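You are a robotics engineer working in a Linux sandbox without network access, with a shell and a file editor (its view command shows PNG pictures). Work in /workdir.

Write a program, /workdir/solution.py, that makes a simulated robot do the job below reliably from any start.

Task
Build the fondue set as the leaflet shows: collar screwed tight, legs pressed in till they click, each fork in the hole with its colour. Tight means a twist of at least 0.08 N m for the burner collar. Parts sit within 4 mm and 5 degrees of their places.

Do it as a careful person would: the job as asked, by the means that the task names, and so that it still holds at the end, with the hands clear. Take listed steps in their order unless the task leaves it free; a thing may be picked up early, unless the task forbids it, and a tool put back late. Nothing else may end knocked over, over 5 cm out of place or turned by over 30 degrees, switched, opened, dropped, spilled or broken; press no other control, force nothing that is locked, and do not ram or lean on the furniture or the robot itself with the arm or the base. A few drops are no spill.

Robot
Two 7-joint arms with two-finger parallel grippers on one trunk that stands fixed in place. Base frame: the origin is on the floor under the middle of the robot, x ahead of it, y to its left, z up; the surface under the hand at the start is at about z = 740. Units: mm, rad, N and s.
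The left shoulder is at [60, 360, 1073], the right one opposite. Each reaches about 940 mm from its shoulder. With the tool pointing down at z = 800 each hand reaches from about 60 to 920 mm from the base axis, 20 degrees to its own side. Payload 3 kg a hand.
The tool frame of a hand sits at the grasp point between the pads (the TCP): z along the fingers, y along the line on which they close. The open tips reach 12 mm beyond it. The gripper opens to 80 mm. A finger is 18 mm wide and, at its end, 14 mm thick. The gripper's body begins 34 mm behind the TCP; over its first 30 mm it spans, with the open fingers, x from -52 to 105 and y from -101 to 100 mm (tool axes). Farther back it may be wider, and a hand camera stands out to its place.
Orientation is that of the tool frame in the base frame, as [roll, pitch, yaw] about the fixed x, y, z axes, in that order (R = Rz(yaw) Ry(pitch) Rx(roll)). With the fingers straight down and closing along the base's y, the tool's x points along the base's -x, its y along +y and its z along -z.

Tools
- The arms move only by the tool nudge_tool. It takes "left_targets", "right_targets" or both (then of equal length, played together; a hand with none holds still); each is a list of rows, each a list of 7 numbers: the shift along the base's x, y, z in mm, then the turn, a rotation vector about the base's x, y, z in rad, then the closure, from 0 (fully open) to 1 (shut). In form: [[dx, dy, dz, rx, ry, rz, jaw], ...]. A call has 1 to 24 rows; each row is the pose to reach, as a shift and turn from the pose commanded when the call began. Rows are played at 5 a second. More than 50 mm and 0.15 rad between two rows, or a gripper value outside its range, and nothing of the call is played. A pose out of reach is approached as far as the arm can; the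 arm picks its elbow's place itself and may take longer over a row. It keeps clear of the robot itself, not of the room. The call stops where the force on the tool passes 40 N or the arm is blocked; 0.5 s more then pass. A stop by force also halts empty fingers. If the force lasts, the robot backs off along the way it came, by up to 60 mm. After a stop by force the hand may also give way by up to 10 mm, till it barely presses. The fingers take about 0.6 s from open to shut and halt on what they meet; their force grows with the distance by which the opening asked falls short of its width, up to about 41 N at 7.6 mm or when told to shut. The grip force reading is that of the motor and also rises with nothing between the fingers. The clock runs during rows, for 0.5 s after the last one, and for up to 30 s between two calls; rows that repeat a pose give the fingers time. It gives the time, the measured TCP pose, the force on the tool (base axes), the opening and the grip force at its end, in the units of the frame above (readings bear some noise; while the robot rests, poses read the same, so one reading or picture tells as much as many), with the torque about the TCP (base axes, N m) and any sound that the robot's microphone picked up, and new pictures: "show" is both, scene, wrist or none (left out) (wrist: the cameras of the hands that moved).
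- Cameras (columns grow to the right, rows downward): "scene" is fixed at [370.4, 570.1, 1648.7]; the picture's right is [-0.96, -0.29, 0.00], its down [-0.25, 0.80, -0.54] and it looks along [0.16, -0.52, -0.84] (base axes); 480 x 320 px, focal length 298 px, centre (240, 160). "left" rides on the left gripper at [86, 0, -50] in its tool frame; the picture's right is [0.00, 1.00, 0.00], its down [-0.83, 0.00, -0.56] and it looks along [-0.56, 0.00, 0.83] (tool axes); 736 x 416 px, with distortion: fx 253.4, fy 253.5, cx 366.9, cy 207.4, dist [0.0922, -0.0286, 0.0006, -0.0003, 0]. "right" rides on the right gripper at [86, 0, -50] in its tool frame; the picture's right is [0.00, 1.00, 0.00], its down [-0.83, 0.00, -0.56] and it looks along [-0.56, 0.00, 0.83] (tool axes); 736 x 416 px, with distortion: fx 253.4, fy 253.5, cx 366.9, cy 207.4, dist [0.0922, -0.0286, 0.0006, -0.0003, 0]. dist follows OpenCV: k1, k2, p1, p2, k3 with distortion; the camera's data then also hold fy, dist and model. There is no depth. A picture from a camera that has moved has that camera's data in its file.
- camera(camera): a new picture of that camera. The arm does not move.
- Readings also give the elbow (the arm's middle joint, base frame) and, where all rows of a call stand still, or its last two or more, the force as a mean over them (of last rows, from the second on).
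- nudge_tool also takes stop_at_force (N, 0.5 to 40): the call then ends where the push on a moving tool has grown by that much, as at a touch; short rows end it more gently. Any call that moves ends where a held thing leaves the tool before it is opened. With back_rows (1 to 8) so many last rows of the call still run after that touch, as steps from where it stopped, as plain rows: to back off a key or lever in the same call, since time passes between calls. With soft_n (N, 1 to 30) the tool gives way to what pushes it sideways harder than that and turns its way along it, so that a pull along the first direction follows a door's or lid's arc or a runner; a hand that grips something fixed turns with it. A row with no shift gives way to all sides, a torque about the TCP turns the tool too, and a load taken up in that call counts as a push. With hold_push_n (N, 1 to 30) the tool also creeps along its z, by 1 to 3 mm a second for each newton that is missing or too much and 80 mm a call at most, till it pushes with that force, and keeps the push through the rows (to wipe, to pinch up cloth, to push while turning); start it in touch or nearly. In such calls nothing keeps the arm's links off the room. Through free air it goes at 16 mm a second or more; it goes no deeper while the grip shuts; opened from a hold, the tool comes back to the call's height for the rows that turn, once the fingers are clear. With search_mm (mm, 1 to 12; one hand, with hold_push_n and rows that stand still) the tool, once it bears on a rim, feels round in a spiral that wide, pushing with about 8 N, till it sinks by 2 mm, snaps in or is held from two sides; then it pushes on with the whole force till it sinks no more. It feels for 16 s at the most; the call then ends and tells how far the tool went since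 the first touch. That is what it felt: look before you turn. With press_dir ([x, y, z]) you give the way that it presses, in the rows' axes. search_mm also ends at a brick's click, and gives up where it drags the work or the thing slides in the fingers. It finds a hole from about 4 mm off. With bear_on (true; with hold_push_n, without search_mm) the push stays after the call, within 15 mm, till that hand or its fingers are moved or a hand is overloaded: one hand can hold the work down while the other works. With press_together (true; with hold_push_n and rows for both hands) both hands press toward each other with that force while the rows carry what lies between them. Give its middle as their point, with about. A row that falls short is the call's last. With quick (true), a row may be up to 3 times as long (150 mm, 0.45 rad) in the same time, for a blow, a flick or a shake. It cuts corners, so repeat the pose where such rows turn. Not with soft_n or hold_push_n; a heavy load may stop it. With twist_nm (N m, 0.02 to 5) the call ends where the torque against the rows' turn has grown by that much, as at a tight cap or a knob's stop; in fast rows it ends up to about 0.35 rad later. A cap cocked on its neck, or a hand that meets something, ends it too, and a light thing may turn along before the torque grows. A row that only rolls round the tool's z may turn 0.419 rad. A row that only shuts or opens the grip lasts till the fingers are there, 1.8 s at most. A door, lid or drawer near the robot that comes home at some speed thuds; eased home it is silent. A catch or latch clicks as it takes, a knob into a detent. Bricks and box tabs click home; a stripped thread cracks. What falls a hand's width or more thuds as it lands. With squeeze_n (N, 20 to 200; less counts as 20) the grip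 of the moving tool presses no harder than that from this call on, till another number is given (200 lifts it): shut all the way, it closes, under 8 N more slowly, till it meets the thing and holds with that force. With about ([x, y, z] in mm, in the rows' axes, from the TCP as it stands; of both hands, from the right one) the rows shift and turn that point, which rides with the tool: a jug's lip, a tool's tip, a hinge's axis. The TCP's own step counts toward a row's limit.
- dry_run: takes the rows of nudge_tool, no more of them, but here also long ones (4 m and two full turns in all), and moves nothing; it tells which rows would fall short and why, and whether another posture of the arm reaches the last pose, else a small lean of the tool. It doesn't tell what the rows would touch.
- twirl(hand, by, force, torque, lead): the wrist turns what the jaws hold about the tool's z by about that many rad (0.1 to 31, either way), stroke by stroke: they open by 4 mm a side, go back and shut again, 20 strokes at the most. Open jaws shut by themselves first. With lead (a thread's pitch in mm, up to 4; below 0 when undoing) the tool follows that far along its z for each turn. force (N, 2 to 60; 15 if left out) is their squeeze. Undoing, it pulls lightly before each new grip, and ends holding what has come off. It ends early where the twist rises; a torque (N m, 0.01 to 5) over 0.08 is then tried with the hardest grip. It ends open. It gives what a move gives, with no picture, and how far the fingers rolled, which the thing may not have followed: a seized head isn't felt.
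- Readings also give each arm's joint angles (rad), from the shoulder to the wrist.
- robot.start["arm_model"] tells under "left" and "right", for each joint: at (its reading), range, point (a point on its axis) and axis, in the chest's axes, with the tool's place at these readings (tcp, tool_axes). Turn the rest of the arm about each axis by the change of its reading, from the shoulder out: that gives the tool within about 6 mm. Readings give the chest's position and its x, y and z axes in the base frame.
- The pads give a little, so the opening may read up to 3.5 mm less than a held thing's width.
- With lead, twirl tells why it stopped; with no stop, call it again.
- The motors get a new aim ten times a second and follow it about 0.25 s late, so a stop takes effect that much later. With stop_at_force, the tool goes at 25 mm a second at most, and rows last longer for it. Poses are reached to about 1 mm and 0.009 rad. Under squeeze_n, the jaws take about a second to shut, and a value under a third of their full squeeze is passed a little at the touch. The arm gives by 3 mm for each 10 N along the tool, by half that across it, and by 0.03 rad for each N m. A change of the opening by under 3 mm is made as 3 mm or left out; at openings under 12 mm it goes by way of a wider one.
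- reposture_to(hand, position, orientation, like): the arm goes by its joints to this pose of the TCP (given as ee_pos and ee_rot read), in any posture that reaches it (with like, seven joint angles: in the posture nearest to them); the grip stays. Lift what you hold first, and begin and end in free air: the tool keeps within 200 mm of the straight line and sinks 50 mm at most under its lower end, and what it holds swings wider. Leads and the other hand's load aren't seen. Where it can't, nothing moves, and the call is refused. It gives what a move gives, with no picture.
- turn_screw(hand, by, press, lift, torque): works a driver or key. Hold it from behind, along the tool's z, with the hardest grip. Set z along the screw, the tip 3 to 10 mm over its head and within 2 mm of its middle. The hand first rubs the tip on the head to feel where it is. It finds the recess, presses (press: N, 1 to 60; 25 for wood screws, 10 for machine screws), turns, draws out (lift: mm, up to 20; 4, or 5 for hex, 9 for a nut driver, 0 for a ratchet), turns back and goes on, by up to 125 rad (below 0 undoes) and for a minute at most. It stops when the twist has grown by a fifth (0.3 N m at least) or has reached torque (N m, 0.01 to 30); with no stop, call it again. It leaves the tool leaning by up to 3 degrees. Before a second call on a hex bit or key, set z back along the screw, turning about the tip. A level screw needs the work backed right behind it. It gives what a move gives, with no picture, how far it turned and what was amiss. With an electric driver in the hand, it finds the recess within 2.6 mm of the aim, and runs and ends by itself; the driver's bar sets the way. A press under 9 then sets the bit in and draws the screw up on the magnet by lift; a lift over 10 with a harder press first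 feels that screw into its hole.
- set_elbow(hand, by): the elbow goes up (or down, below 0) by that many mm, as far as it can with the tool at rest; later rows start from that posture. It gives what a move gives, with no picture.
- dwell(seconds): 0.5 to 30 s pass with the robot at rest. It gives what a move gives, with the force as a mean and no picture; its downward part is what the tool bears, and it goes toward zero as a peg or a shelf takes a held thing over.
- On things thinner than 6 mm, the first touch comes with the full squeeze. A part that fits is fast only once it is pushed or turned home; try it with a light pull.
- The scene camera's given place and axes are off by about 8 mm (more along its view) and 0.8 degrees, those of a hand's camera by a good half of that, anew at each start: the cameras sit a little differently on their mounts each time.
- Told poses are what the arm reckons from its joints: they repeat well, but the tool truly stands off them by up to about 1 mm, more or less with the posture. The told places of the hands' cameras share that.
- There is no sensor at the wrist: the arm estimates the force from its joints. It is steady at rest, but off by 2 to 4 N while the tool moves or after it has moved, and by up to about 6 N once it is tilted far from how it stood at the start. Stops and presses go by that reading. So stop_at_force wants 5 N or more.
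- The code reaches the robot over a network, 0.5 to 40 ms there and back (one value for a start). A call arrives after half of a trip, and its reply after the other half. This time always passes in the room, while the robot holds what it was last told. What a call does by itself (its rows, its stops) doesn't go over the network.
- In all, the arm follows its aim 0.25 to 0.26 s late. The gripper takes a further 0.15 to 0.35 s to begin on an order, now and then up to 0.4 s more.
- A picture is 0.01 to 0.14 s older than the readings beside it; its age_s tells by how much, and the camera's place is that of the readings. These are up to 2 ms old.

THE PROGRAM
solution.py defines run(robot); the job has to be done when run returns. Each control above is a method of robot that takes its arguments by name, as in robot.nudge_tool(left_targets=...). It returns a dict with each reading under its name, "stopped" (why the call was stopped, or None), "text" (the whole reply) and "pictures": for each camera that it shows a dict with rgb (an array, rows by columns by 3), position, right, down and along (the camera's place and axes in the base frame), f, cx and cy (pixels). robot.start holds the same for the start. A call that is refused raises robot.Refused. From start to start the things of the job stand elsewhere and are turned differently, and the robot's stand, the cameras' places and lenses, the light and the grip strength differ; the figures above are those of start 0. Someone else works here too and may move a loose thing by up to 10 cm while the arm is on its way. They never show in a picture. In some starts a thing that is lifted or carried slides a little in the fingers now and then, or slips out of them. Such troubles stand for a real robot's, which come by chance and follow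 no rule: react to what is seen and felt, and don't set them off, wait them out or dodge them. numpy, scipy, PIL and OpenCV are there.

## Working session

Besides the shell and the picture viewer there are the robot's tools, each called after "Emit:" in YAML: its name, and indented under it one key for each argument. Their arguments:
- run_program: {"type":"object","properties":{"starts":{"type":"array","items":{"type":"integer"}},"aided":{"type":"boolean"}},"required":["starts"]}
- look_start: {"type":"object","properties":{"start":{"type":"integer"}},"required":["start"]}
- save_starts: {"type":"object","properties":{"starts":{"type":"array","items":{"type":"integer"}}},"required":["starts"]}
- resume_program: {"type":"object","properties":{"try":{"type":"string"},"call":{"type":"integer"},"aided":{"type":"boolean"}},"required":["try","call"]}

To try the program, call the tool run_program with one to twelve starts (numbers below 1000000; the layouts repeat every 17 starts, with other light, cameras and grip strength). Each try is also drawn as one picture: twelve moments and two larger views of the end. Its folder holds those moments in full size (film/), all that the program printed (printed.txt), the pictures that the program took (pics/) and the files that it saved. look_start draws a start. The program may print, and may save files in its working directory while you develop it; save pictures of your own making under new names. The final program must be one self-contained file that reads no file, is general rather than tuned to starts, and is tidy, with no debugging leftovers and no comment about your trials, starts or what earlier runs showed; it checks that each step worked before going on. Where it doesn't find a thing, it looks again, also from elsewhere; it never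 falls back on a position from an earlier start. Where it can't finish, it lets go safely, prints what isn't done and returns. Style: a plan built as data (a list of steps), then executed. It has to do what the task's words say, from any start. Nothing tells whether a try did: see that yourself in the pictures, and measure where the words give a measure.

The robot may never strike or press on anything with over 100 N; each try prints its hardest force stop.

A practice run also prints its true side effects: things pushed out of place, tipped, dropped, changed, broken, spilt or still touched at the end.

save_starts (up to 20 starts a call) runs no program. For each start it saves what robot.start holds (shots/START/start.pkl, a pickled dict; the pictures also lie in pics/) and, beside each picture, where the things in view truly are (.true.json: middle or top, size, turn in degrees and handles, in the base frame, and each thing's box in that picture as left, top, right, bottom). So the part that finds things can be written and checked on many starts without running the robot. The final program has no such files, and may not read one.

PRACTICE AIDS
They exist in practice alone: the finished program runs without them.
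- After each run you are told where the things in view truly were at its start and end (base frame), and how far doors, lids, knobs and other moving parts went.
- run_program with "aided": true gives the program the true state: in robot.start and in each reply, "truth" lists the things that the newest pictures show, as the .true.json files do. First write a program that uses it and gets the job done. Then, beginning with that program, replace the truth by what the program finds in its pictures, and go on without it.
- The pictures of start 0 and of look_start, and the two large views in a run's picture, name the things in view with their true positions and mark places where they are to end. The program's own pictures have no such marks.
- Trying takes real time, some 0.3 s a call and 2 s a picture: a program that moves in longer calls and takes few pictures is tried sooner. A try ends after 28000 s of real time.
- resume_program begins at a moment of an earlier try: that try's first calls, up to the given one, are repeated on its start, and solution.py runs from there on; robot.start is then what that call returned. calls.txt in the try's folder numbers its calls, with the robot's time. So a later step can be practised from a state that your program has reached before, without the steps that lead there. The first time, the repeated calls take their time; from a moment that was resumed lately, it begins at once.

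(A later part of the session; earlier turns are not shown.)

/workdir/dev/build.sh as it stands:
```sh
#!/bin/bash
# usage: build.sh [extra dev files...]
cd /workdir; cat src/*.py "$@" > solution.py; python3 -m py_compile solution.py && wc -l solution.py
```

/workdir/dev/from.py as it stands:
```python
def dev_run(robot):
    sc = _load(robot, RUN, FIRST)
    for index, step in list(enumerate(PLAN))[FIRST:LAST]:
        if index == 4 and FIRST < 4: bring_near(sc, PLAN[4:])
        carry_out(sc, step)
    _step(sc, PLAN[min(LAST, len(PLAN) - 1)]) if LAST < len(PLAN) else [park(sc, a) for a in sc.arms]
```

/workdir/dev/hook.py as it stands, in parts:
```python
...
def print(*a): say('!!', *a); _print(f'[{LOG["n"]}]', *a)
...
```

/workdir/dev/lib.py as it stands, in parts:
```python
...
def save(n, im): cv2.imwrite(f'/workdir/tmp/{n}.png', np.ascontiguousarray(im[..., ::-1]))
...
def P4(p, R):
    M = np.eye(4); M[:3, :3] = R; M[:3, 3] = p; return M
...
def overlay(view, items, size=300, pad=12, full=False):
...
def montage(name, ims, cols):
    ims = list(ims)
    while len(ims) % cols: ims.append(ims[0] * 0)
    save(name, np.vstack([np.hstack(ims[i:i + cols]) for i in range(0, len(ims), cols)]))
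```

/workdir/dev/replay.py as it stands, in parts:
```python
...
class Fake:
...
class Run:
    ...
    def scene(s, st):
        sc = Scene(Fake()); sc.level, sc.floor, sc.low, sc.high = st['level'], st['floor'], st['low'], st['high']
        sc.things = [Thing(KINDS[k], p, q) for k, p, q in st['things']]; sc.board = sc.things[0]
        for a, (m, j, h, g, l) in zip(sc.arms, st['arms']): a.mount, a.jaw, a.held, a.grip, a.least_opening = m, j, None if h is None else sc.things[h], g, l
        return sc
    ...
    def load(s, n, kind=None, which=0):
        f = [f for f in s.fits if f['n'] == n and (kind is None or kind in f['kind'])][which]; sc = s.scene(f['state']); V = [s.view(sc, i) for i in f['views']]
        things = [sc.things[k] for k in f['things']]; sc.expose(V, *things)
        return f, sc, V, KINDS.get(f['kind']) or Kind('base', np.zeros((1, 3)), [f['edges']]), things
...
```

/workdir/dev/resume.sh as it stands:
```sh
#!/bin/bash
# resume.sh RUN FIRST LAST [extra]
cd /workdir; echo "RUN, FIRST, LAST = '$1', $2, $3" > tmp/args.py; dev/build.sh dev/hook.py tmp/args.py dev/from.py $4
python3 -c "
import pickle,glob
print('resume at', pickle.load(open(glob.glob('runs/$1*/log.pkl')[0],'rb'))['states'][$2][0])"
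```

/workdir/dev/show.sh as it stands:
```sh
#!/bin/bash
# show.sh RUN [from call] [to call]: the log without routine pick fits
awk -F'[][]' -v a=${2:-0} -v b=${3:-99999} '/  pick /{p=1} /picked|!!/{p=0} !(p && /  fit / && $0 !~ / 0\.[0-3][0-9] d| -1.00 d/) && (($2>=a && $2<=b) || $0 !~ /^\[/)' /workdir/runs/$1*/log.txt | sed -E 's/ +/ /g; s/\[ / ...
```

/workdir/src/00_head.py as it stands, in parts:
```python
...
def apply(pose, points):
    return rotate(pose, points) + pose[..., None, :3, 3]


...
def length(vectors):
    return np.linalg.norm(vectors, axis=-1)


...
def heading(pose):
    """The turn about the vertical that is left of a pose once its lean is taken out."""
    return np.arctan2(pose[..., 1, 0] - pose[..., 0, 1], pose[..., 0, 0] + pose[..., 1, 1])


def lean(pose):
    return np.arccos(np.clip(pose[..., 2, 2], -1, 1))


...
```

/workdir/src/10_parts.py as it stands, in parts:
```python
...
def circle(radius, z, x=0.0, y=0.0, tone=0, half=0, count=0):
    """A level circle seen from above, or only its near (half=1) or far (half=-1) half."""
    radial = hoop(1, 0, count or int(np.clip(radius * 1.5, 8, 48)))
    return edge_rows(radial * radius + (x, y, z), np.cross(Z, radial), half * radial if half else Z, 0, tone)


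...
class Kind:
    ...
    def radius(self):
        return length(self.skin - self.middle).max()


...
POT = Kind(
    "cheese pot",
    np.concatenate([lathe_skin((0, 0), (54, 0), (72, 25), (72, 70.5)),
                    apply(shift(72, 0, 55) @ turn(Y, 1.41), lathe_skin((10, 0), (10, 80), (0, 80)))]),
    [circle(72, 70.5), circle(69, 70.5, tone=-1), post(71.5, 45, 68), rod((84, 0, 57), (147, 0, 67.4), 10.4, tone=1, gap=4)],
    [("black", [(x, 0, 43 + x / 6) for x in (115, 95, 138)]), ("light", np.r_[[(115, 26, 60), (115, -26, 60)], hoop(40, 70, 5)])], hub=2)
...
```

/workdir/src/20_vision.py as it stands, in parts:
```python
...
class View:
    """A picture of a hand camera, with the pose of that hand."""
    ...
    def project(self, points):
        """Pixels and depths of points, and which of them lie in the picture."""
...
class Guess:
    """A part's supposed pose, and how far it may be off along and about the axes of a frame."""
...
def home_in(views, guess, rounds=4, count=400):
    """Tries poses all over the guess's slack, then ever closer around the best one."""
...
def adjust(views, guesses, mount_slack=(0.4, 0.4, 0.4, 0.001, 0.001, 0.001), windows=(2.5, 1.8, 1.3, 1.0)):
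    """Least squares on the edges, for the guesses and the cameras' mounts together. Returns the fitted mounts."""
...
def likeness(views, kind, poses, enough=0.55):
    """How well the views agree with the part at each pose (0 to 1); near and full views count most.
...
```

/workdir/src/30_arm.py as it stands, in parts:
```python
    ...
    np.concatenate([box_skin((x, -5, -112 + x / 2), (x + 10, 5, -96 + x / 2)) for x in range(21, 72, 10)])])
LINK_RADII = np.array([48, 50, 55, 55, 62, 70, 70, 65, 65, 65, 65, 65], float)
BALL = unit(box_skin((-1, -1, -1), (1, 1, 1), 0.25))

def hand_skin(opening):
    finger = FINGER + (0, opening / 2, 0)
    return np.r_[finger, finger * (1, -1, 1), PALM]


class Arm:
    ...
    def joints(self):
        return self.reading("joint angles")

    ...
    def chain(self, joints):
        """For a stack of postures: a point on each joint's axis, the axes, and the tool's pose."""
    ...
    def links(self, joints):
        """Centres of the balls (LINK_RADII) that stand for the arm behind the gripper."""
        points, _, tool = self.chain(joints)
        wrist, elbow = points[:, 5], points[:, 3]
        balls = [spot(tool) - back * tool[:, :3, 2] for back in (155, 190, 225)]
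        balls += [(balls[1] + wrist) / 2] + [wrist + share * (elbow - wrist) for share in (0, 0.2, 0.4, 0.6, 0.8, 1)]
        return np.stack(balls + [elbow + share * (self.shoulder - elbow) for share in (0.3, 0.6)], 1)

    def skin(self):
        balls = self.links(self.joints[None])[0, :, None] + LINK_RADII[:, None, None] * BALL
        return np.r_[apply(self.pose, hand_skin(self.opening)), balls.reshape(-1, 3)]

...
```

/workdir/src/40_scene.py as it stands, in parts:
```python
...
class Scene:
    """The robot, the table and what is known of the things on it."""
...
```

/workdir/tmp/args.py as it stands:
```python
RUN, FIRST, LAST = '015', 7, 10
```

```bash
cd /workdir && awk -F'[][]' '$2>=284 && $2<=300' runs/017*/log.txt | cut -c1-170; FULL=1 C=1 python3 dev/replay.py 017 298 2>&1 | tail -3; python3 - <<'E'
import pickle,glob,numpy as np
L=pickle.load(open(glob.glob('runs/017*/log.pkl')[0],'rb'))
for n in range(292,302):
    r=L['reads'].get(n)
    if r:
        for h in ('right',): print(n,h,r[h+'_ee_pos'],r[h+'_ee_rot'],r[h+'_ft_force'],r[h+'_moment'],r[h+'_opening'], r[h+'_gripper_force'])
print([(n,t['centre'],t['yaw'],t['tilt']) for n,t in L['truth']['pot ring'] if 285<n<310])
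E
```

```text
[284]     fit stand leg x1 0.75 d [0.11 1.13 0.34] [ 1.4  0.  -0. ]
[284] === 8 pot ring t=625 real=197
[284]   pick right [ 517. -458.  748.] cost 0.3 grip [23. 55. 14.] z [ 0. -0. -1.] q [-0.13  0.07 -0.    2.67  0.    0.4  -0.94]
[291]     fit pot ring x1 0.76 d [ 0.1   0.33 -0.12] [-0.1  0.1 -0.2]
[291]     fit pot ring x1 0.75 d [-0.01  0.01 -0.02] [-0.  0. -0.]
[293]     fit pot ring x1 0.55 d [0.05 0.06 0.02] [0. 0. 0.]
[293]     fit pot ring x2 0.64 d [-0.01  0.01  0.01] [-0.  0. -0.]
[295]     fit pot ring x1 0.40 d [-0.09  0.18  0.08] [ 0.1 -0.   0.2]
[295]     fit pot ring x2 0.48 d [ 0.02 -0.08  0.02] [-0.   0.  -0.1]
[298]     fit pot ring x1 0.37 d [ 0.1  -0.02  0.02] [-0.  -0.1  0.1]
[298]   picked: op 30.5 F [-0.7 -0.4 -2.5] M [0.01 0.01 0.11]
[298]   insert
[300]    r {} [ 560.1 -158.8  921.1] F [ 0.7 -2.4 -0.6] op 0.0 | stopped in row 6 (right hand): the held thing left the tool; the commanded pose is now the measured one
[300] !! pot ring: it slipped out of the fingers
292 right [474.3, -415.2, 780.7] [-3.141, -0.004, -2.341] [-1.0, 1.6, 0.9] [-0.18, -0.18, 0.07] 45.9 0.0
294 right [474.1, -415.8, 753.1] [-3.141, -0.004, -2.341] [0.9, 3.1, -0.4] [-0.32, 0.15, 0.09] 45.9 0.0
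296 right [473.9, -415.7, 753.2] [3.14, -0.004, -2.342] [1.1, 3.4, -0.2] [-0.24, 0.24, 0.07] 30.5 41.4
297 right [473.6, -416.0, 788.1] [3.136, -0.004, -2.34] [-0.7, -0.4, -2.5] [0.01, 0.01, 0.11] 30.5 41.2
299 right [526.3, -259.6, 920.7] [-3.133, -0.005, -2.196] [0.7, -1.2, -2.0] [0.17, 0.12, -0.04] 30.5 41.1
300 right [560.1, -158.8, 921.1] [-3.14, -0.014, -2.1] [0.7, -2.4, -0.6] [0.17, -0.1, 0.02] 0.0 32.0
301 right [571.7, -160.4, 937.2] [3.082, -0.066, -2.962] [0.2, -0.5, 1.2] [-0.03, -0.07, -0.01] 0.0 31.8
[(286, [518.0, -458.0, 748.0], -22.0, 0), (287, [518.0, -458.0, 748.0], -22.0, 0), (288, [518.0, -458.0, 748.0], -22.0, 0), (289, [518.0, -458.0, 748.0], -22.0, 0), (290, [518.0, -458.0, 748.0], -22.0, 0), (291, [518.0, -458.0, 748.0], -22.0, 0), (292, [518.0, -458.0, 748.0], -22.0, 0), (293, [518.0, -458.0, 748.0], -22.0, 0), (294, [518.0, -458.0, 748.0], -22.0, 0), (295, [518.0, -458.0, 748.0], -22.0, 0), (296, [518.0, -458.0, 749.0], -22.0, 0), (297, [517.0, -459.0, 783.0], -22.0, 0), (298, [517.0, -459.0, 783.0], -22.0, 0), (299, [576.0, -295.0, 916.0], -13.0, 1), (300, [651.0, -242.0, 785.0], -8.0, 8), (301, [651.0, -242.0, 785.0], -8.0, 8), (302, [651.0, -242.0, 785.0], -8.0, 8), (303, [651.0, -242.0, 785.0], -8.0, 8), (304, [651.0, -242.0, 785.0], -8.0, 8), (305, [651.0, -242.0, 785.0], -8.0, 8), (306, [651.0, -242.0, 785.0], -8.0, 8), (307, [651.0, -242.0, 785.0], -8.0, 8), (308, [651.0, -242.0, 785.0], -8.0, 8), (309, [651.0, -242.0, 785.0], -8.0, 8)]
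```

View /workdir/tmp/a.png

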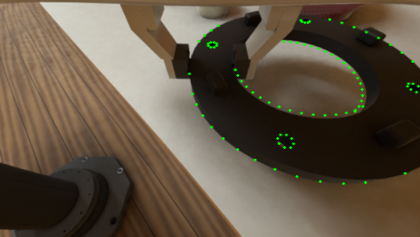

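View /workdir/runs/017_start0/film.png

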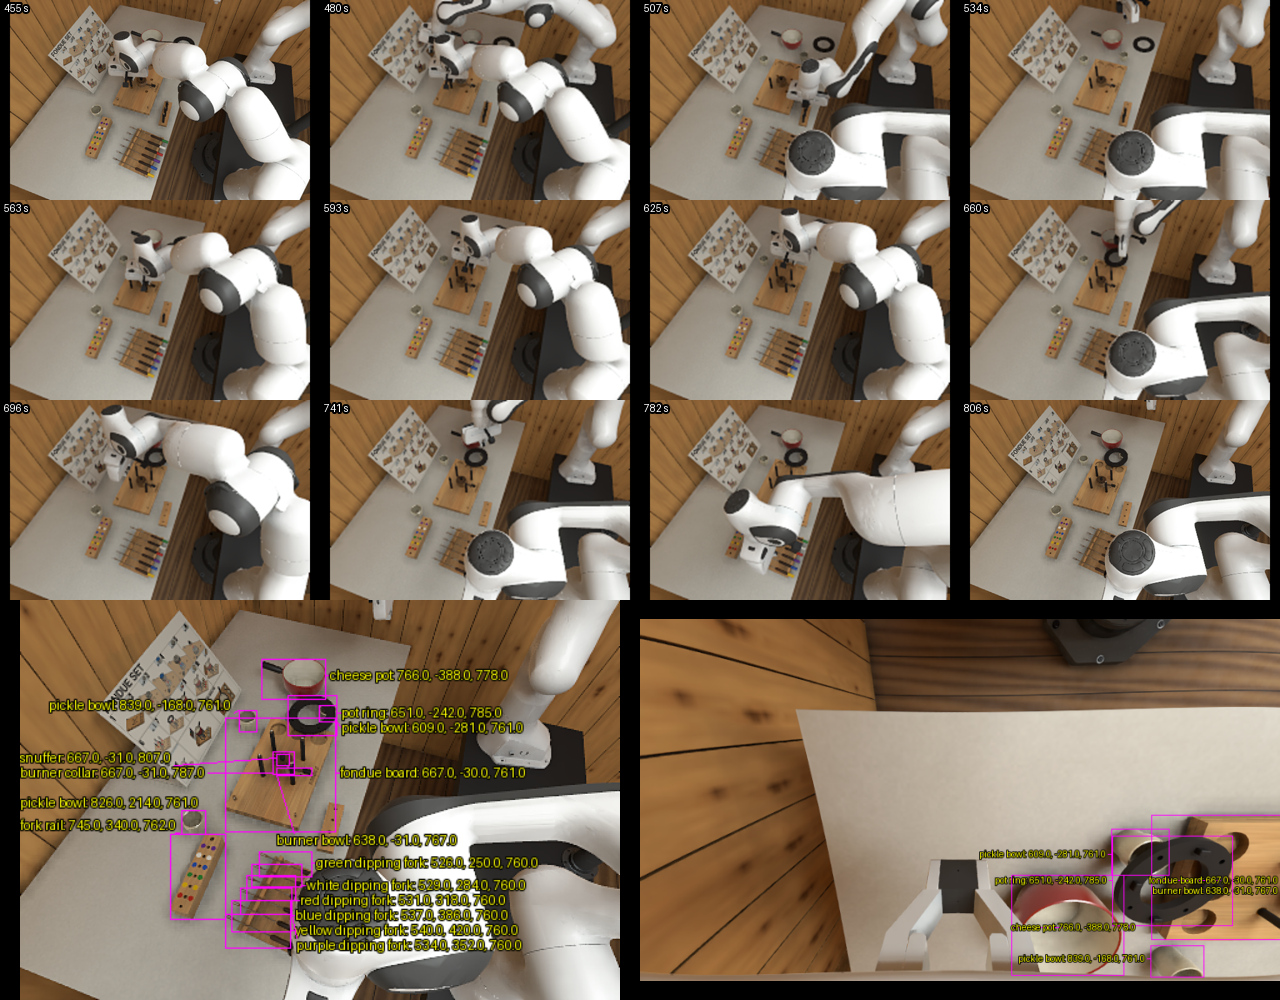

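```bash
cd /workdir && dev/resume.sh 017 8 14
```

```text
1590 solution.py
resume at 284
```

Emit:
resume_program:
  try: "017_start0"
  call: 284
  aided: true

```text
start 0: the program ran to its end; ended at 953 s after 138 calls; force stops 0; side effects: w bowl2 is still touched; picture: runs/018_start0/film.png
truly, at the start (base frame, mm): fondue board middle [667.0, -30.0, 761.0], turned -89.0 degrees; burner bowl middle [495.0, -261.0, 753.0], turned -99.0 degrees; fuel cup middle [461.0, -187.0, 756.0], turned -175.0 degrees; snuffer middle [471.0, -9.0, 753.0], turned -75.0 degrees; pot ring middle [518.0, -458.0, 748.0], turned -22.0 degrees; cheese pot middle [766.0, -388.0, 778.0], turned 90.0 degrees; fork rail middle [745.0, 340.0, 762.0], turned -177.0 degrees; red dipping fork middle [531.0, 318.0, 760.0], turned -95.0 degrees; yellow dipping fork middle [540.0, 420.0, 760.0], turned -95.0 degrees; green dipping fork middle [526.0, 250.0, 760.0], turned -95.0 degrees; blue dipping fork middle [537.0, 386.0, 760.0], turned -95.0 degrees; white dipping fork middle [529.0, 284.0, 760.0], turned -95.0 degrees; purple dipping fork middle [534.0, 352.0, 760.0], turned -95.0 degrees; pickle bowl middle [826.0, 214.0, 761.0], turned -136.0 degrees; pickle bowl middle [846.0, 87.0, 761.0], turned 131.0 degrees; pickle bowl middle [839.0, -168.0, 761.0], turned -43.0 degrees
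truly, at the end (base frame, mm): fondue board middle [666.0, -30.0, 761.0], turned -90.0 degrees; burner bowl middle [638.0, -31.0, 767.0], turned -90.0 degrees; snuffer middle [666.0, -31.0, 807.0], turned -119.0 degrees; pot ring middle [666.0, -30.0, 860.0], turned 0.0 degrees; cheese pot middle [702.0, -43.0, 900.0], turned 79.0 degrees; fork rail middle [745.0, 340.0, 762.0], turned -177.0 degrees; red dipping fork middle [531.0, 318.0, 760.0], turned -95.0 degrees; yellow dipping fork middle [540.0, 420.0, 760.0], turned -95.0 degrees; green dipping fork middle [526.0, 250.0, 760.0], turned -95.0 degrees; blue dipping fork middle [537.0, 386.0, 760.0], turned -95.0 degrees; white dipping fork middle [529.0, 284.0, 760.0], turned -95.0 degrees; purple dipping fork middle [534.0, 352.0, 760.0], turned -95.0 degrees; pickle bowl middle [826.0, 214.0, 761.0], turned -136.0 degrees; pickle bowl middle [667.0, -166.0, 775.0], turned 132.0 degrees; pickle bowl middle [731.0, -168.0, 796.0], turned 28.0 degrees; burner collar middle [667.0, -31.0, 787.0], turned -155.0 degrees
[422] pickle bowl: it does not go in

    return put_in(scene, step, thing)
  File "solution.py", line 1424, in put_in
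    seat = insert(scene, hold.arm, step)
  File "solution.py", line 1554, in g
    r = f(*a, **k)
  File "solution.py", line 1398, in insert
    raise Trouble("it does not go in")
<run_path>.Trouble: it does not go in
```

```bash
cd /workdir && dev/show.sh 018
```

```text
[285] dwell r {'seconds': 0.5} [379.8 -480. 1079.2] F [-0.2 1.9 0.7] op 25.1 | 
[285] === 8 pot ring t=626 real=71
[285] pick right [517. -458. 748.] cost 0.3 grip [23. 55. 14.] z [0. -0. -1.] q [-0.13 0.07 -0. 2.67 0. 0.4 -0.94]
[296] fit pot ring x1 0.39 d [0.21 0.15 0. ] [-0. -0. 0.2]
[299] fit pot ring x1 0.39 d [-0.04 -0.01 0.14] [-0.1 -0. -0. ]
[299] picked: op 30.5 F [-0.1 -0.6 -4.4] M [0.05 -0.01 -0.07]
[299] insert
[302] fit pot ring x1 0.36 d [-0.02 -0.01 0.07] [-0.1 -0. -0. ]
[304] fit pot ring x1 0.41 d [0.02 -0.01 0.02] [-0. -0. -0.]
[304] fit board x1 0.51 d [-1.35 0.34 -0.16] [-0. 0. 0.1]
[304] fit base x1 0.43 d [0.06 -0. 0.25] [0. -0. -0.1]
[306] r {'stop_at_force': 7} [610.4 -6.4 865.5] F [0.1 -1.1 -1.8] op 30.5 | stopped in row 9 
[306] inserted at [0.27 -0.05 0.87] F [0.1 -1.1 -1.8]
[309] fit pot ring x1 0.35 d [0.48 0.12 0.67] [-0. 0. -0.6]
[309] === 9 cheese pot t=671 real=116
[309] pick right [767. -388. 779.] cost 0.7 grip [58. -40. 64.] z [0. 0. -1.] q [-0.09 0.74 -0. 1.41 -0. 1. -1.05]
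[320] fit cheese pot x1 0.39 d [0.63 -0.19 -0.83] [0.1 -0.4 -0.3]
[320] GRIP changed True [0.57 -0.21 6.67] [0.12 -0.44 -0.25] op 4.3
[320] picked: op 4.3 F [0.3 -0.4 -6.1] M [-0.22 -0.22 -0.04]
[320] insert
[323] fit cheese pot x1 0.37 d [0.09 0.01 -0.07] [-0. 0.1 -0. ]
[325] fit cheese pot x1 0.37 d [0.05 0. 0.02] [0. 0.1 -0. ]
[325] fit board x1 0.56 d [0.22 0.23 0.06] [0. 0. 0.]
[325] fit base x1 0.27 d [0.23 0.68 -0.01] [-0. -0. 0.1]
[327] r {'stop_at_force': 7} [709.2 -84.3 932.4] F [1.1 1.6 -4.8] op 4.1 | stopped in row 8 
[327] inserted at [-0.33 0.96 2.29] F [1.1 1.6 -4.8]
[330] fit cheese pot x1 0.63 d [-0.91 1.98 1.66] [-5.1 1.2 5.5]
[330] === 10 pickle bowl t=707 real=162
[330] pick right [610. -280. 761.] cost 0.8 grip [0. 0. 39.] z [0.3 0. -0.96] q [0.06 0.27 0.1 2.38 0.36 0.23 -0.71]
[341] picked: op 54.8 F [-0.8 1.5 0.7] M [-0.2 -0.06 -0.15]
[341] insert
[344] fit pickle bowl x1 0.53 d [0.02 0.03 0. ] [-0. -0. 0.]
[346] fit pickle bowl x1 0.60 d [0.03 0.03 -0.01] [-0. 0. 0.]
[346] fit board x1 0.47 d [0.31 0.23 0.49] [0.1 -0. 0. ]
[346] fit base x1 0.46 d [0.03 0.02 0.22] [0. -0. -0.]
[348] r {'stop_at_force': 7} [667.5 -165.4 794. ] F [0.2 0.9 0.1] op 54.8 | stopped in row 9 
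[348] inserted at [0.06 -0.61 1.11] F [0.2 0.9 0.1]
[351] fit pickle bowl x1 0.63 d [-0.27 -0. 0.74] [0.2 -0.3 -0. ]
[351] === 11 pickle bowl t=742 real=206
[351] pick right [839. -168. 761.] cost 1.2 grip [0. 26. 39.] z [0. 0. -1.] q [0.27 1.01 0. 0.98 0. 1.14 -0.78]
[358] r {'stop_at_force': 8.0} [818.9 -154.2 784.7] F [-0.3 -0.2 -0.2] op 14.9 | the right forearm leant on something, up to 15 N
[360] r {} [815.9 -153.8 784. ] F [0.3 -0.8 -1.6] op 14.9 | the right forearm leant on something, up to 18 N
[361] r {'stop_at_force': 8.0} [817.9 -153.7 785.1] F [0.6 -1. -2.4] op 14.9 | the right forearm leant on something, up to 28 N
[362] r {'squeeze_n': 200} [818.3 -153.8 785.5] F [1.3 -2.2 2.1] op 4.3 | the right forearm leant on something, up to 28 N
[363] r {} [813.1 -154. 809.7] F [-0.3 -1.9 -1.1] op 4.1 | the right forearm leant on something, up to 21 N
[365] GRIP changed True [-3.77 0.48 3.42] [-1.52 0.38 -0.31] op 4.1
[365] picked: op 4.1 F [-1. -0.1 -1.4] M [-0.12 -0.16 -0.03]
[365] insert
[370] fit pickle bowl x1 0.46 d [-0.09 0.02 0.12] [-0.1 -0. -0. ]
[372] fit pickle bowl x1 0.30 d [-0.17 0.02 0.01] [-0. 0. -0.]
[372] GRIP changed False [0. 0. 0.] [0. 0. -0.] op 4.1
[372] fit board x1 0.48 d [1.42 -0.64 0.47] [-0. -0.1 -0.1]
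[372] fit base x1 0.47 d [0.09 -0.04 0.19] [0. -0. -0.]
[374] r {'stop_at_force': 7} [719.3 -184.5 812. ] F [-0.1 0.7 1.5] op 4.1 | stopped in row 6 
[375] r {'hold_push_n': 8, 'search_mm': 5, 'press_dir': [0, 0, -1]} [714.6 -190.2 809.7] F [6.2 3. 7.6] op 3.8 | the right tool went since the first touch: [-4.2, -5.8, -2.1]
[387] fit pickle bowl x3 0.25 d [0. -0.3 0.05] [-0.5 1.8 0. ]
[387] GRIP changed False [0. 0. 0.] [0. 0. -0.] op 3.8
[387] fit board x3 0.40 d [-0.6 0.12 -0.28] [-0. -0.1 -0.1]
[387] fit base x3 0.40 d [-0.01 0.02 -0.05] [-0. -0. -0.]
[389] r {'stop_at_force': 7} [717.8 -184.1 808.9] F [0.5 -1.9 0.2] op 3.8 | stopped in row 7 
[390] r {'hold_push_n': 8, 'search_mm': 5, 'press_dir': [0, 0, -1]} [713.9 -187.9 809.2] F [2.2 -2.6 7.2] op 3.5 | the right tool went since the first touch: [-3.4, -3.7, 0.4]
[402] fit pickle bowl x3 0.23 d [0.31 -0.23 0.12] [-0.5 0.8 0. ]
[402] GRIP changed False [0. 0. 0.] [0. 0. -0.] op 3.5
[402] fit board x3 0.40 d [0.18 0.15 -0.18] [-0. -0. -0.]
[402] fit base x3 0.40 d [-0. 0.02 -0.05] [-0. 0. -0.]
[404] r {'stop_at_force': 7} [718. -184. 809.] F [-0.3 0.8 2.2] op 3.5 | stopped in row 7 
[405] r {'hold_push_n': 8, 'search_mm': 5, 'press_dir': [0, 0, -1]} [715.6 -189.8 809.4] F [0.6 1. 6.3] op 3.5 | the right tool went since the first touch: [-2.6, -6.1, 0.7]
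[417] fit pickle bowl x3 0.23 d [1.06 -0.23 -0.16] [-0.4 1. 0.1]
[417] GRIP changed False [0. 0. 0.] [0. 0. -0.] op 3.5
[417] fit board x3 0.40 d [-0.04 0.22 0.16] [0.1 -0. 0.1]
[417] fit base x3 0.40 d [0.01 -0.02 0.04] [0. 0. 0.]
[419] r {'stop_at_force': 7} [717.9 -183.6 808.9] F [-0.9 0.3 1.2] op 3.5 | stopped in row 7 
[420] r {'hold_push_n': 8, 'search_mm': 5, 'press_dir': [0, 0, -1]} [713.3 -182.7 808.4] F [11.1 -1.1 4.5] op 3.2 | the right tool went since the first touch: [-4.6, 1.4, -0.5]
[422] !! pickle bowl: it does not go in
[422] ceback (most recent call last):
 File "solution.py", line 1581, in run
 try: (globals().get('dev_run') or _run)(Proxy(robot))
 File "solution.py", line 1589, in dev_run
 carry_out(sc, step)
 File "solution.py", line 1554, in g
 r = f(*a, **k)
 File "solution.py", line 1459, in carry_out
 return put_in(scene, step, thing)
 File "solution.py", line 1424, in put_in
 seat = insert(scene, hold.arm, step)
 File "solution.py", line 1554, in g
 r = f(*a, **k)
 File "solution.py", line 1398, in insert
 raise Trouble("it does not go in")
<run_path>.Trouble: it does not go in

[422] END t=953 real=641
```

View /workdir/runs/018_start0/film.png

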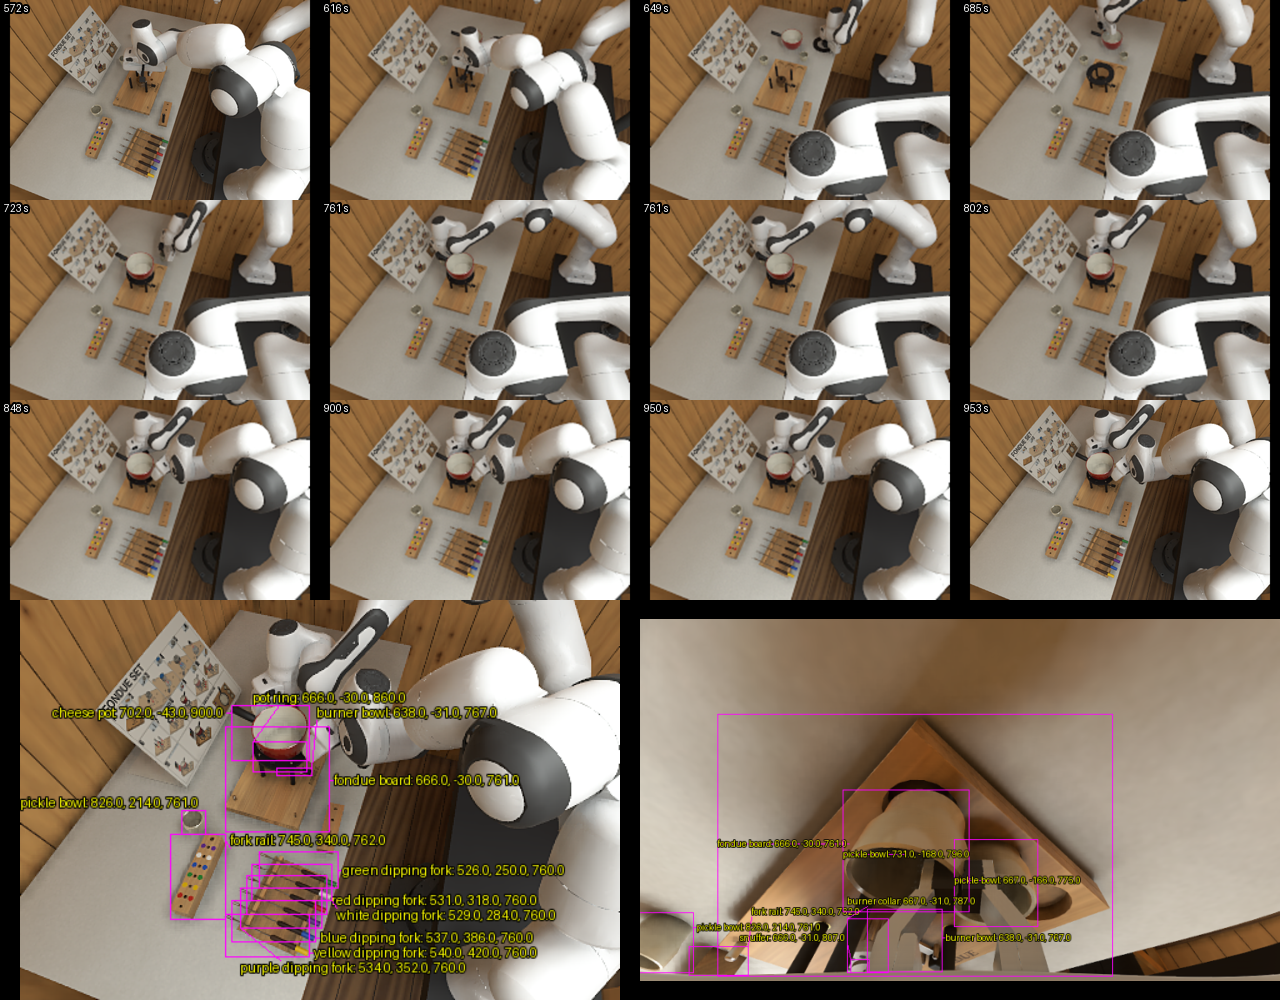

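```bash
cd /workdir && python3 - <<'E'
import pickle,glob,numpy as np
L=pickle.load(open(glob.glob('runs/018*/log.pkl')[0],'rb'))
for n in list(range(352,366))+[374]:
    r=L['reads'].get(n)
    if r:
        for h in ('right',): print(n,h,r[h+'_ee_pos'],r[h+'_ee_rot'],r[h+'_joint angles'],r[h+'_elbow'])
for k in ('cheese pot',):
  last=None
  for n,t in L['truth'][k]:
    x=(t['centre'],t['yaw'],t['tilt'])
    if x!=last: print(n,x)
    last=x
E
FULL=1 C=2 S=640 python3 dev/replay.py 018 320 325:cheese 325:base 330 2>&1 | tail -3
```

```text
352 right [666.7, -164.9, 856.3] [-3.142, 0.309, -2.346] [0.091, 0.503, 0.216, 2.08, 0.168, 0.302, -0.681] [280.0, -322.1, 1311.1]
353 right [816.1, -154.6, 943.6] [3.14, 0.0, -2.098] [0.201, 0.953, 0.122, 0.932, -0.103, 1.264, -0.742] [357.0, -289.8, 1189.1]
354 right [816.2, -154.6, 879.5] [3.14, 0.0, -2.098] [0.199, 1.018, 0.119, 0.981, -0.108, 1.148, -0.738] [364.0, -289.1, 1169.1]
356 right [815.4, -153.8, 805.9] [-3.138, -0.006, -2.089] [0.208, 1.134, 0.11, 0.958, -0.122, 1.054, -0.738] [372.2, -285.1, 1131.9]
358 right [818.9, -154.2, 784.7] [-3.135, 0.009, -2.096] [0.206, 1.189, 0.11, 0.92, -0.119, 1.028, -0.738] [375.1, -285.0, 1114.8]
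360 right [815.9, -153.8, 784.0] [3.141, 0.003, -2.098] [0.206, 1.18, 0.11, 0.937, -0.117, 1.028, -0.735] [375.0, -284.9, 1118.0]
361 right [817.9, -153.7, 785.1] [-3.131, 0.005, -2.094] [0.209, 1.183, 0.106, 0.929, -0.12, 1.025, -0.737] [375.0, -283.9, 1117.1]
362 right [818.3, -153.8, 785.5] [-3.126, 0.003, -2.096] [0.209, 1.182, 0.105, 0.93, -0.124, 1.021, -0.731] [375.0, -283.9, 1117.1]
363 right [813.1, -154.0, 809.7] [3.14, -0.009, -2.094] [0.206, 1.121, 0.112, 0.976, -0.12, 1.058, -0.733] [372.1, -286.0, 1137.2]
364 right [818.7, -153.8, 820.5] [-3.126, 0.003, -2.094] [0.206, 1.112, 0.11, 0.965, -0.122, 1.056, -0.733] [371.1, -286.0, 1138.9]
374 right [719.3, -184.5, 812.0] [-3.116, 0.012, -0.782] [0.248, 0.742, 0.009, 1.676, 0.026, 0.709, -2.124] [326.0, -291.9, 1250.1]
285 ([766.0, -388.0, 778.0], 90.0, 0)
318 ([764.0, -390.0, 779.0], 95.0, 0)
319 ([765.0, -392.0, 810.0], 95.0, 3)
320 ([765.0, -392.0, 811.0], 95.0, 3)
321 ([747.0, -289.0, 958.0], 90.0, 3)
322 ([703.0, -45.0, 957.0], 78.0, 3)
324 ([701.0, -45.0, 918.0], 78.0, 3)
326 ([704.0, -45.0, 916.0], 78.0, 3)
327 ([702.0, -44.0, 903.0], 79.0, 4)
328 ([704.0, -43.0, 901.0], 79.0, 7)
358 ([704.0, -44.0, 901.0], 79.0, 6)
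360 ([703.0, -43.0, 901.0], 79.0, 6)
361 ([703.0, -43.0, 901.0], 79.0, 7)
363 ([703.0, -43.0, 900.0], 79.0, 7)
375 ([702.0, -43.0, 900.0], 79.0, 7)
```

View /workdir/tmp/a.png

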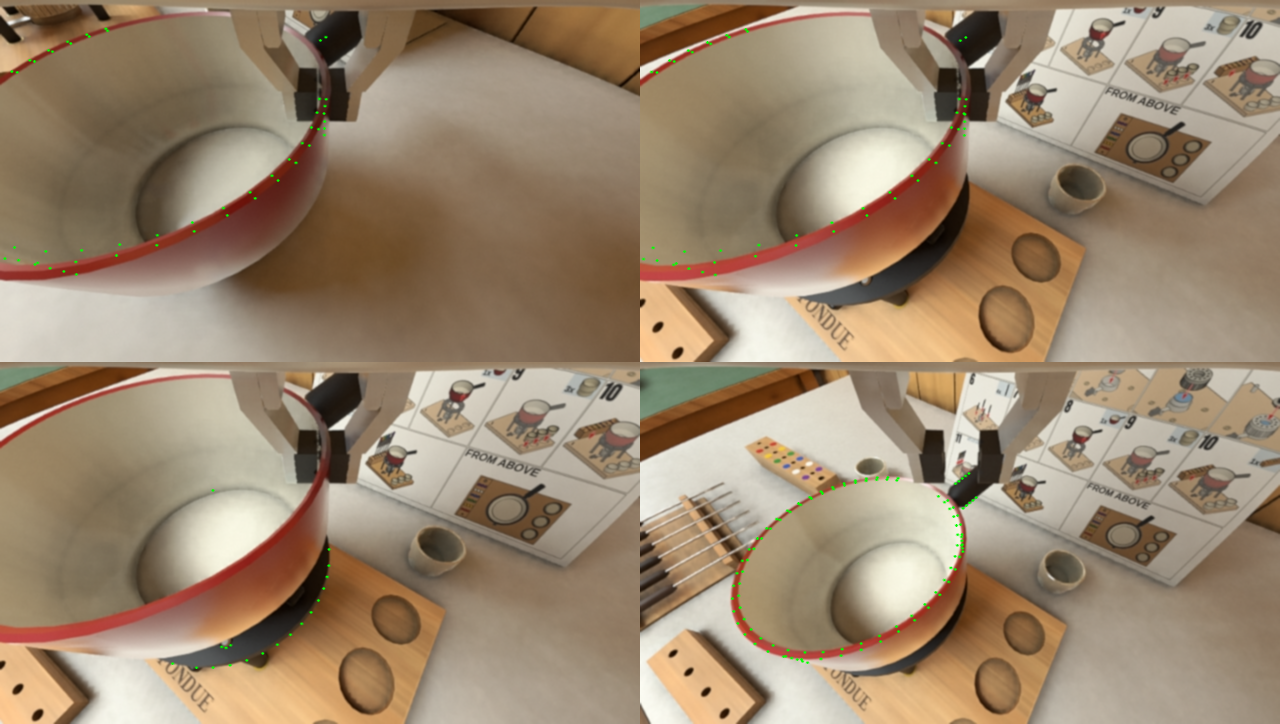

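```bash
cd /workdir && python3 - <<'E'
import pickle,glob,numpy as np
L=pickle.load(open(glob.glob('runs/018*/log.pkl')[0],'rb'))
last=None
for n,t in L['truth']['pickle bowl']:
    x=(t['centre'],t['yaw'],t['tilt'])
    if t['centre'][1]<-100 and t['centre'][0]>700 and x!=last: print(n,x); last=x
s=pickle.load(open('shots/0/start.pkl','rb'))
m=s['arm_model']['right']
for k in m: print(k, np.array(m[k]).round(3).tolist())
print([ (t['name'],t.get('size')) for n,t in [v[0] for v in L['truth'].values()]])
E
ls runs/018*/film; ls runs/018*/pics | grep scene | head
```

```text
285 ([839.0, -168.0, 761.0], -43.0, 0)
362 ([840.0, -166.0, 762.0], -41.0, 1)
363 ([834.0, -166.0, 784.0], -41.0, 5)
364 ([840.0, -165.0, 795.0], -41.0, 4)
366 ([801.0, -165.0, 899.0], -11.0, 5)
367 ([734.0, -168.0, 898.0], 34.0, 4)
368 ([734.0, -168.0, 897.0], 34.0, 5)
369 ([733.0, -167.0, 834.0], 34.0, 4)
371 ([733.0, -167.0, 795.0], 34.0, 4)
373 ([734.0, -168.0, 793.0], 34.0, 5)
374 ([735.0, -168.0, 787.0], 34.0, 4)
375 ([731.0, -174.0, 786.0], 35.0, 8)
376 ([728.0, -175.0, 791.0], 35.0, 8)
377 ([731.0, -174.0, 797.0], 35.0, 8)
378 ([736.0, -170.0, 798.0], 31.0, 8)
380 ([736.0, -170.0, 797.0], 31.0, 8)
388 ([735.0, -171.0, 794.0], 31.0, 8)
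389 ([735.0, -170.0, 784.0], 31.0, 8)
390 ([732.0, -174.0, 785.0], 30.0, 8)
391 ([729.0, -171.0, 792.0], 30.0, 8)
392 ([731.0, -174.0, 797.0], 30.0, 8)
393 ([735.0, -170.0, 797.0], 29.0, 8)
403 ([735.0, -170.0, 794.0], 29.0, 8)
404 ([735.0, -170.0, 785.0], 29.0, 8)
405 ([733.0, -175.0, 785.0], 30.0, 8)
406 ([730.0, -175.0, 792.0], 30.0, 8)
407 ([733.0, -175.0, 797.0], 30.0, 8)
408 ([735.0, -170.0, 796.0], 29.0, 8)
412 ([735.0, -171.0, 796.0], 29.0, 8)
414 ([735.0, -170.0, 796.0], 29.0, 8)
418 ([735.0, -169.0, 794.0], 28.0, 7)
419 ([736.0, -169.0, 785.0], 28.0, 7)
420 ([732.0, -168.0, 785.0], 28.0, 7)
421 ([726.0, -167.0, 793.0], 28.0, 7)
422 ([731.0, -168.0, 796.0], 28.0, 7)
at [0.205, -0.187, 0.113, 2.483, 0.027, 0.844, 0.297]
range [[-2.862, 2.862], [-1.728, 1.728], [-2.862, 2.862], [0.105, 3.037], [-2.862, 2.862], [-0.576, 3.124], [-3.648, 2.077]]
point [[60.0, -360.0, 0.0], [60.0, -360.0, 0.0], [2.6, -371.9, 310.5], [79.6, -346.4, 325.7], [405.6, -244.1, 132.1], [405.6, -244.1, 132.1], [489.7, -218.4, 25.1]]
axis [[0.0, 0.0, 1.0], [-0.203, 0.979, 0.0], [-0.182, -0.038, 0.983], [-0.31, 0.95, -0.021], [0.714, 0.219, -0.665], [-0.293, 0.956, -0.0], [-0.0, -0.001, -1.0]]
00_572s.png
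01_616s.png
02_649s.png
03_685s.png
04_723s.png
05_761s.png
06_761s.png
07_802s.png
08_848s.png
09_900s.png
10_950s.png
11_953s.pngTraceback (most recent call last):
  File "<stdin>", line 9, in <module>
numpy._core._exceptions._UFuncOutputCastingError: Cannot cast ufunc 'multiply' output from dtype('float64') to dtype('bool') with casting rule 'same_kind'
```

```bash
cd /workdir && python3 - <<'E'
p='src/30_arm.py'; s=open(p).read()
s=s.replace('''LINK_RADII = np.array([48, 50, 55, 55, 62, 70, 70, 65, 65, 65, 65, 65], float)
''','''# Balls that stand for the arm: the joint they hang on, how far back along the next-but-one link, how far aside, radius.
LINK_BALLS = np.array([
    (6, 50, 0, 47), (6, 100, 0, 48), (6, 145, 0, 48),
    (5, 0, 0, 56), (5, 0, 45, 56), (5, 0, 82, 53), (5, 60, 70, 52), (5, 120, 60, 52), (5, 180, 35, 58), (5, 240, 5, 60), (5, 300, 0, 60),
    (3, 0, -55, 60), (3, 0, 0, 60), (3, 0, 55, 60), (2, 20, 0, 62), (2, 110, 0, 62), (2, 200, 0, 62)])
LINK_RADII = LINK_BALLS[:, 3].astype(float)
''')
a=s.index('        points, _, tool = self.chain(joints)\n        wrist'); b=s.index('    def skin(self)')
s=s[:a]+'''        points, axes, _ = self.chain(joints)
        joint, back, aside, _ = LINK_BALLS.T
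        return points[:, joint] - back[:, None] * axes[:, joint - joint % 2] + aside[:, None] * axes[:, joint]

'''+s[b:]
s=s.replace("the joint they hang on, how far back along the next-but-one link, how far aside, radius.","a joint, how far back from it along the link, how far aside along its axis, the radius.")
open(p,'w').write(s)
E
cat > dev/t14.py <<'E'
from replay import *
import json
ims=[]
def draw(v, sc, k=2, flip=False):
    im = cv2.resize(v.image.astype(np.uint8), None, fx=k, fy=k, interpolation=cv2.INTER_CUBIC)
    for a in sc.arms:
        if flip and a.name == v.hand: continue
        B = a.links(a.joints[None])[0]; u, d, ins = v.project(B.astype(np.float32))
        for q, dd, r in zip(u, d, LINK_RADII):
            if dd > 80: cv2.circle(im, tuple(int(x * k) for x in q), int(k * r / dd * v.focal[0]), (0, 255, 0), 1, cv2.LINE_AA)
        u, d, ins = v.project(apply(a.pose, hand_skin(a.opening))[::3].astype(np.float32))
        for q in u[ins]: cv2.circle(im, tuple(int(x * k) for x in q), 0, (255, 0, 0), -1)
    return im[::-1, ::-1] if flip else im
R = Run('018'); L = R.log
P = pickle.load(open('/workdir/shots/0/start.pkl', 'rb'))['pictures']['scene']
cam = P4(P['position'], np.transpose([P[k] for k in ('right', 'down', 'along')]))
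for f, n in (('04_723s', 340), ('05_761s', 362)):
    sc = Scene(Fake()); sc.arms[0].readings.update(L['reads'][n])
    P['rgb'] = cv2.resize(cv2.imread(R.dir + f'/film/{f}.png')[..., ::-1], (480, 320))
    ims.append(draw(View(P, cam, np.eye(4), 'scene', np.zeros((0, 3))), sc, 3)[:700, 300:1100])
save('a', np.hstack(ims))
E
cd dev; python3 t14.py; python3 -c "
import cv2;print(cv2.imread('/workdir/runs/018_start0/film/05_761s.png').shape)"
```

```text
(400, 640, 3)
```

View /workdir/tmp/a.png

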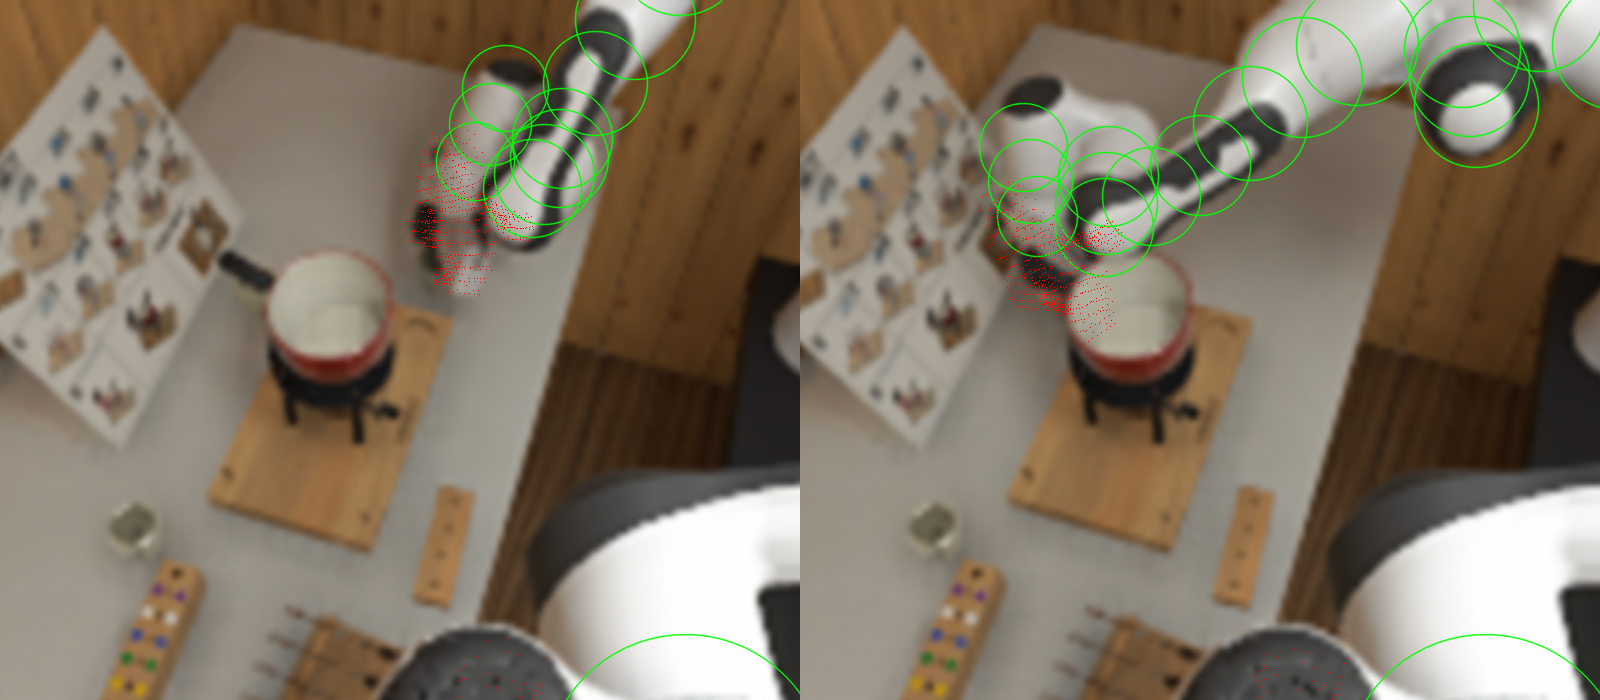

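```bash
cd /workdir/dev && cat > t15.py <<'E'
from replay import *
R = Run('018'); L = R.log
sc = R.scene(L['states'][11][1]); arm = sc.arms[1]
pot = [t for t in sc.things if t.kind is POT][0]
f = [f for f in R.fits if f['n'] == 330][0]; tree = cKDTree(apply(f['best'], POT.skin))
for n in (354, 356, 358, 362, 363):
    arm.readings.update(L['reads'][n]); B = arm.links(arm.joints[None])[0]
    print(n, (tree.query(B)[0] - LINK_RADII).round()[:9])
ims = []
for n, name in ((320, 'cheese'), (325, 'cheese'), (365, 'pickle'), (372, 'pickle'), (387, 'pickle'), (299, 'ring'), (304, 'ring')):
    f, sc, V, kind, th = R.load(n, name); arm = sc.arms[1]; arm.readings.update(f['views'][0]['arms']); tool = V[0].tool
    g = Guess(kind, f['pose'], (2, 0.7, 3, 0.05, 0.05, 0.08), frame=tool)
    home_in(V, g, 5, 800); adjust(V, [g]); m = likeness(V, kind, g.best, 0.05)
    T = [t for k, t in L['truth'][kind.name] if k == n]; c = apply(g.best, [kind.middle])[0]
    t = min(T, key=lambda t: length(c - t['centre']))
    print(n, kind.name, '%.2f -> %.2f' % (f['m'], m), g.change[:3], np.degrees(g.change[3:]), 'centre', c, 'yaw %.1f lean %.1f' % (np.degrees(heading(g.best)), np.degrees(lean(g.best))), t['centre'], t['yaw'], t['tilt'])
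    ims.append(overlay(V[0], [(kind, g.best)], 500, full=False))
montage('a', ims[::2] + ims[3:4], 3)
E
python3 t15.py
```

```text
354 [ 79. 118. 158. 122. 103.  98. 125. 158. 198.]
356 [ 36.  60.  94.  66.  36.  26.  58.  98. 146.]
358 [ 34.  49.  78.  54.  19.   3.  37.  79. 129.]
362 [ 34.  49.  78.  54.  18.   3.  37.  79. 129.]
363 [ 37.  62.  95.  67.  38.  28.  61. 101. 149.]
320 cheese pot 0.39 -> 0.38 [-0.04 -0.07 -1.42] [ 0.5  -0.89 -0.93] centre [ 766.53 -388.51  806.71] yaw -1.4 lean 0.9 [765.0, -392.0, 811.0] 95.0 3
325 cheese pot 0.37 -> 0.38 [ 0.35 -0.   -0.22] [ 0.23 -0.15  0.3 ] centre [702.85 -42.99 914.64] yaw -19.9 lean 0.2 [701.0, -45.0, 918.0] 78.0 3
365 pickle bowl 0.44 -> 0.47 [-1.39  0.62 -0.53] [-4.08 -2.45 -3.14] centre [ 840.86 -164.3   794.2 ] yaw 63.3 lean 3.3 [840.0, -165.0, 795.0] -41.0 4
372 pickle bowl 0.30 -> 0.32 [-0.04  0.05 -1.07] [-1.98 -1.3  -0.1 ] centre [ 731.7  -163.93  793.47] yaw 135.7 lean 2.2 [733.0, -167.0, 795.0] 34.0 4
387 pickle bowl 0.25 -> 0.37 [ 0.5   0.35 -1.2 ] [-5.19  5.58  0.43] centre [ 735.5  -168.5   797.36] yaw 135.0 lean 7.4 [736.0, -170.0, 797.0] 31.0 8
299 pot ring 0.39 -> 0.42 [ 0.96  0.38 -0.06] [ 0.67 -0.66  1.43] centre [ 515.06 -458.93  783.69] yaw 66.7 lean 0.8 [518.0, -458.0, 783.0] -22.0 0
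304 pot ring 0.41 -> 0.43 [ 0.92 -0.08 -1.01] [ 0.22  1.06 -0.31] centre [667.2  -31.15 879.22] yaw 90.7 lean 1.4 [669.0, -31.0, 878.0] 1.0 0
```

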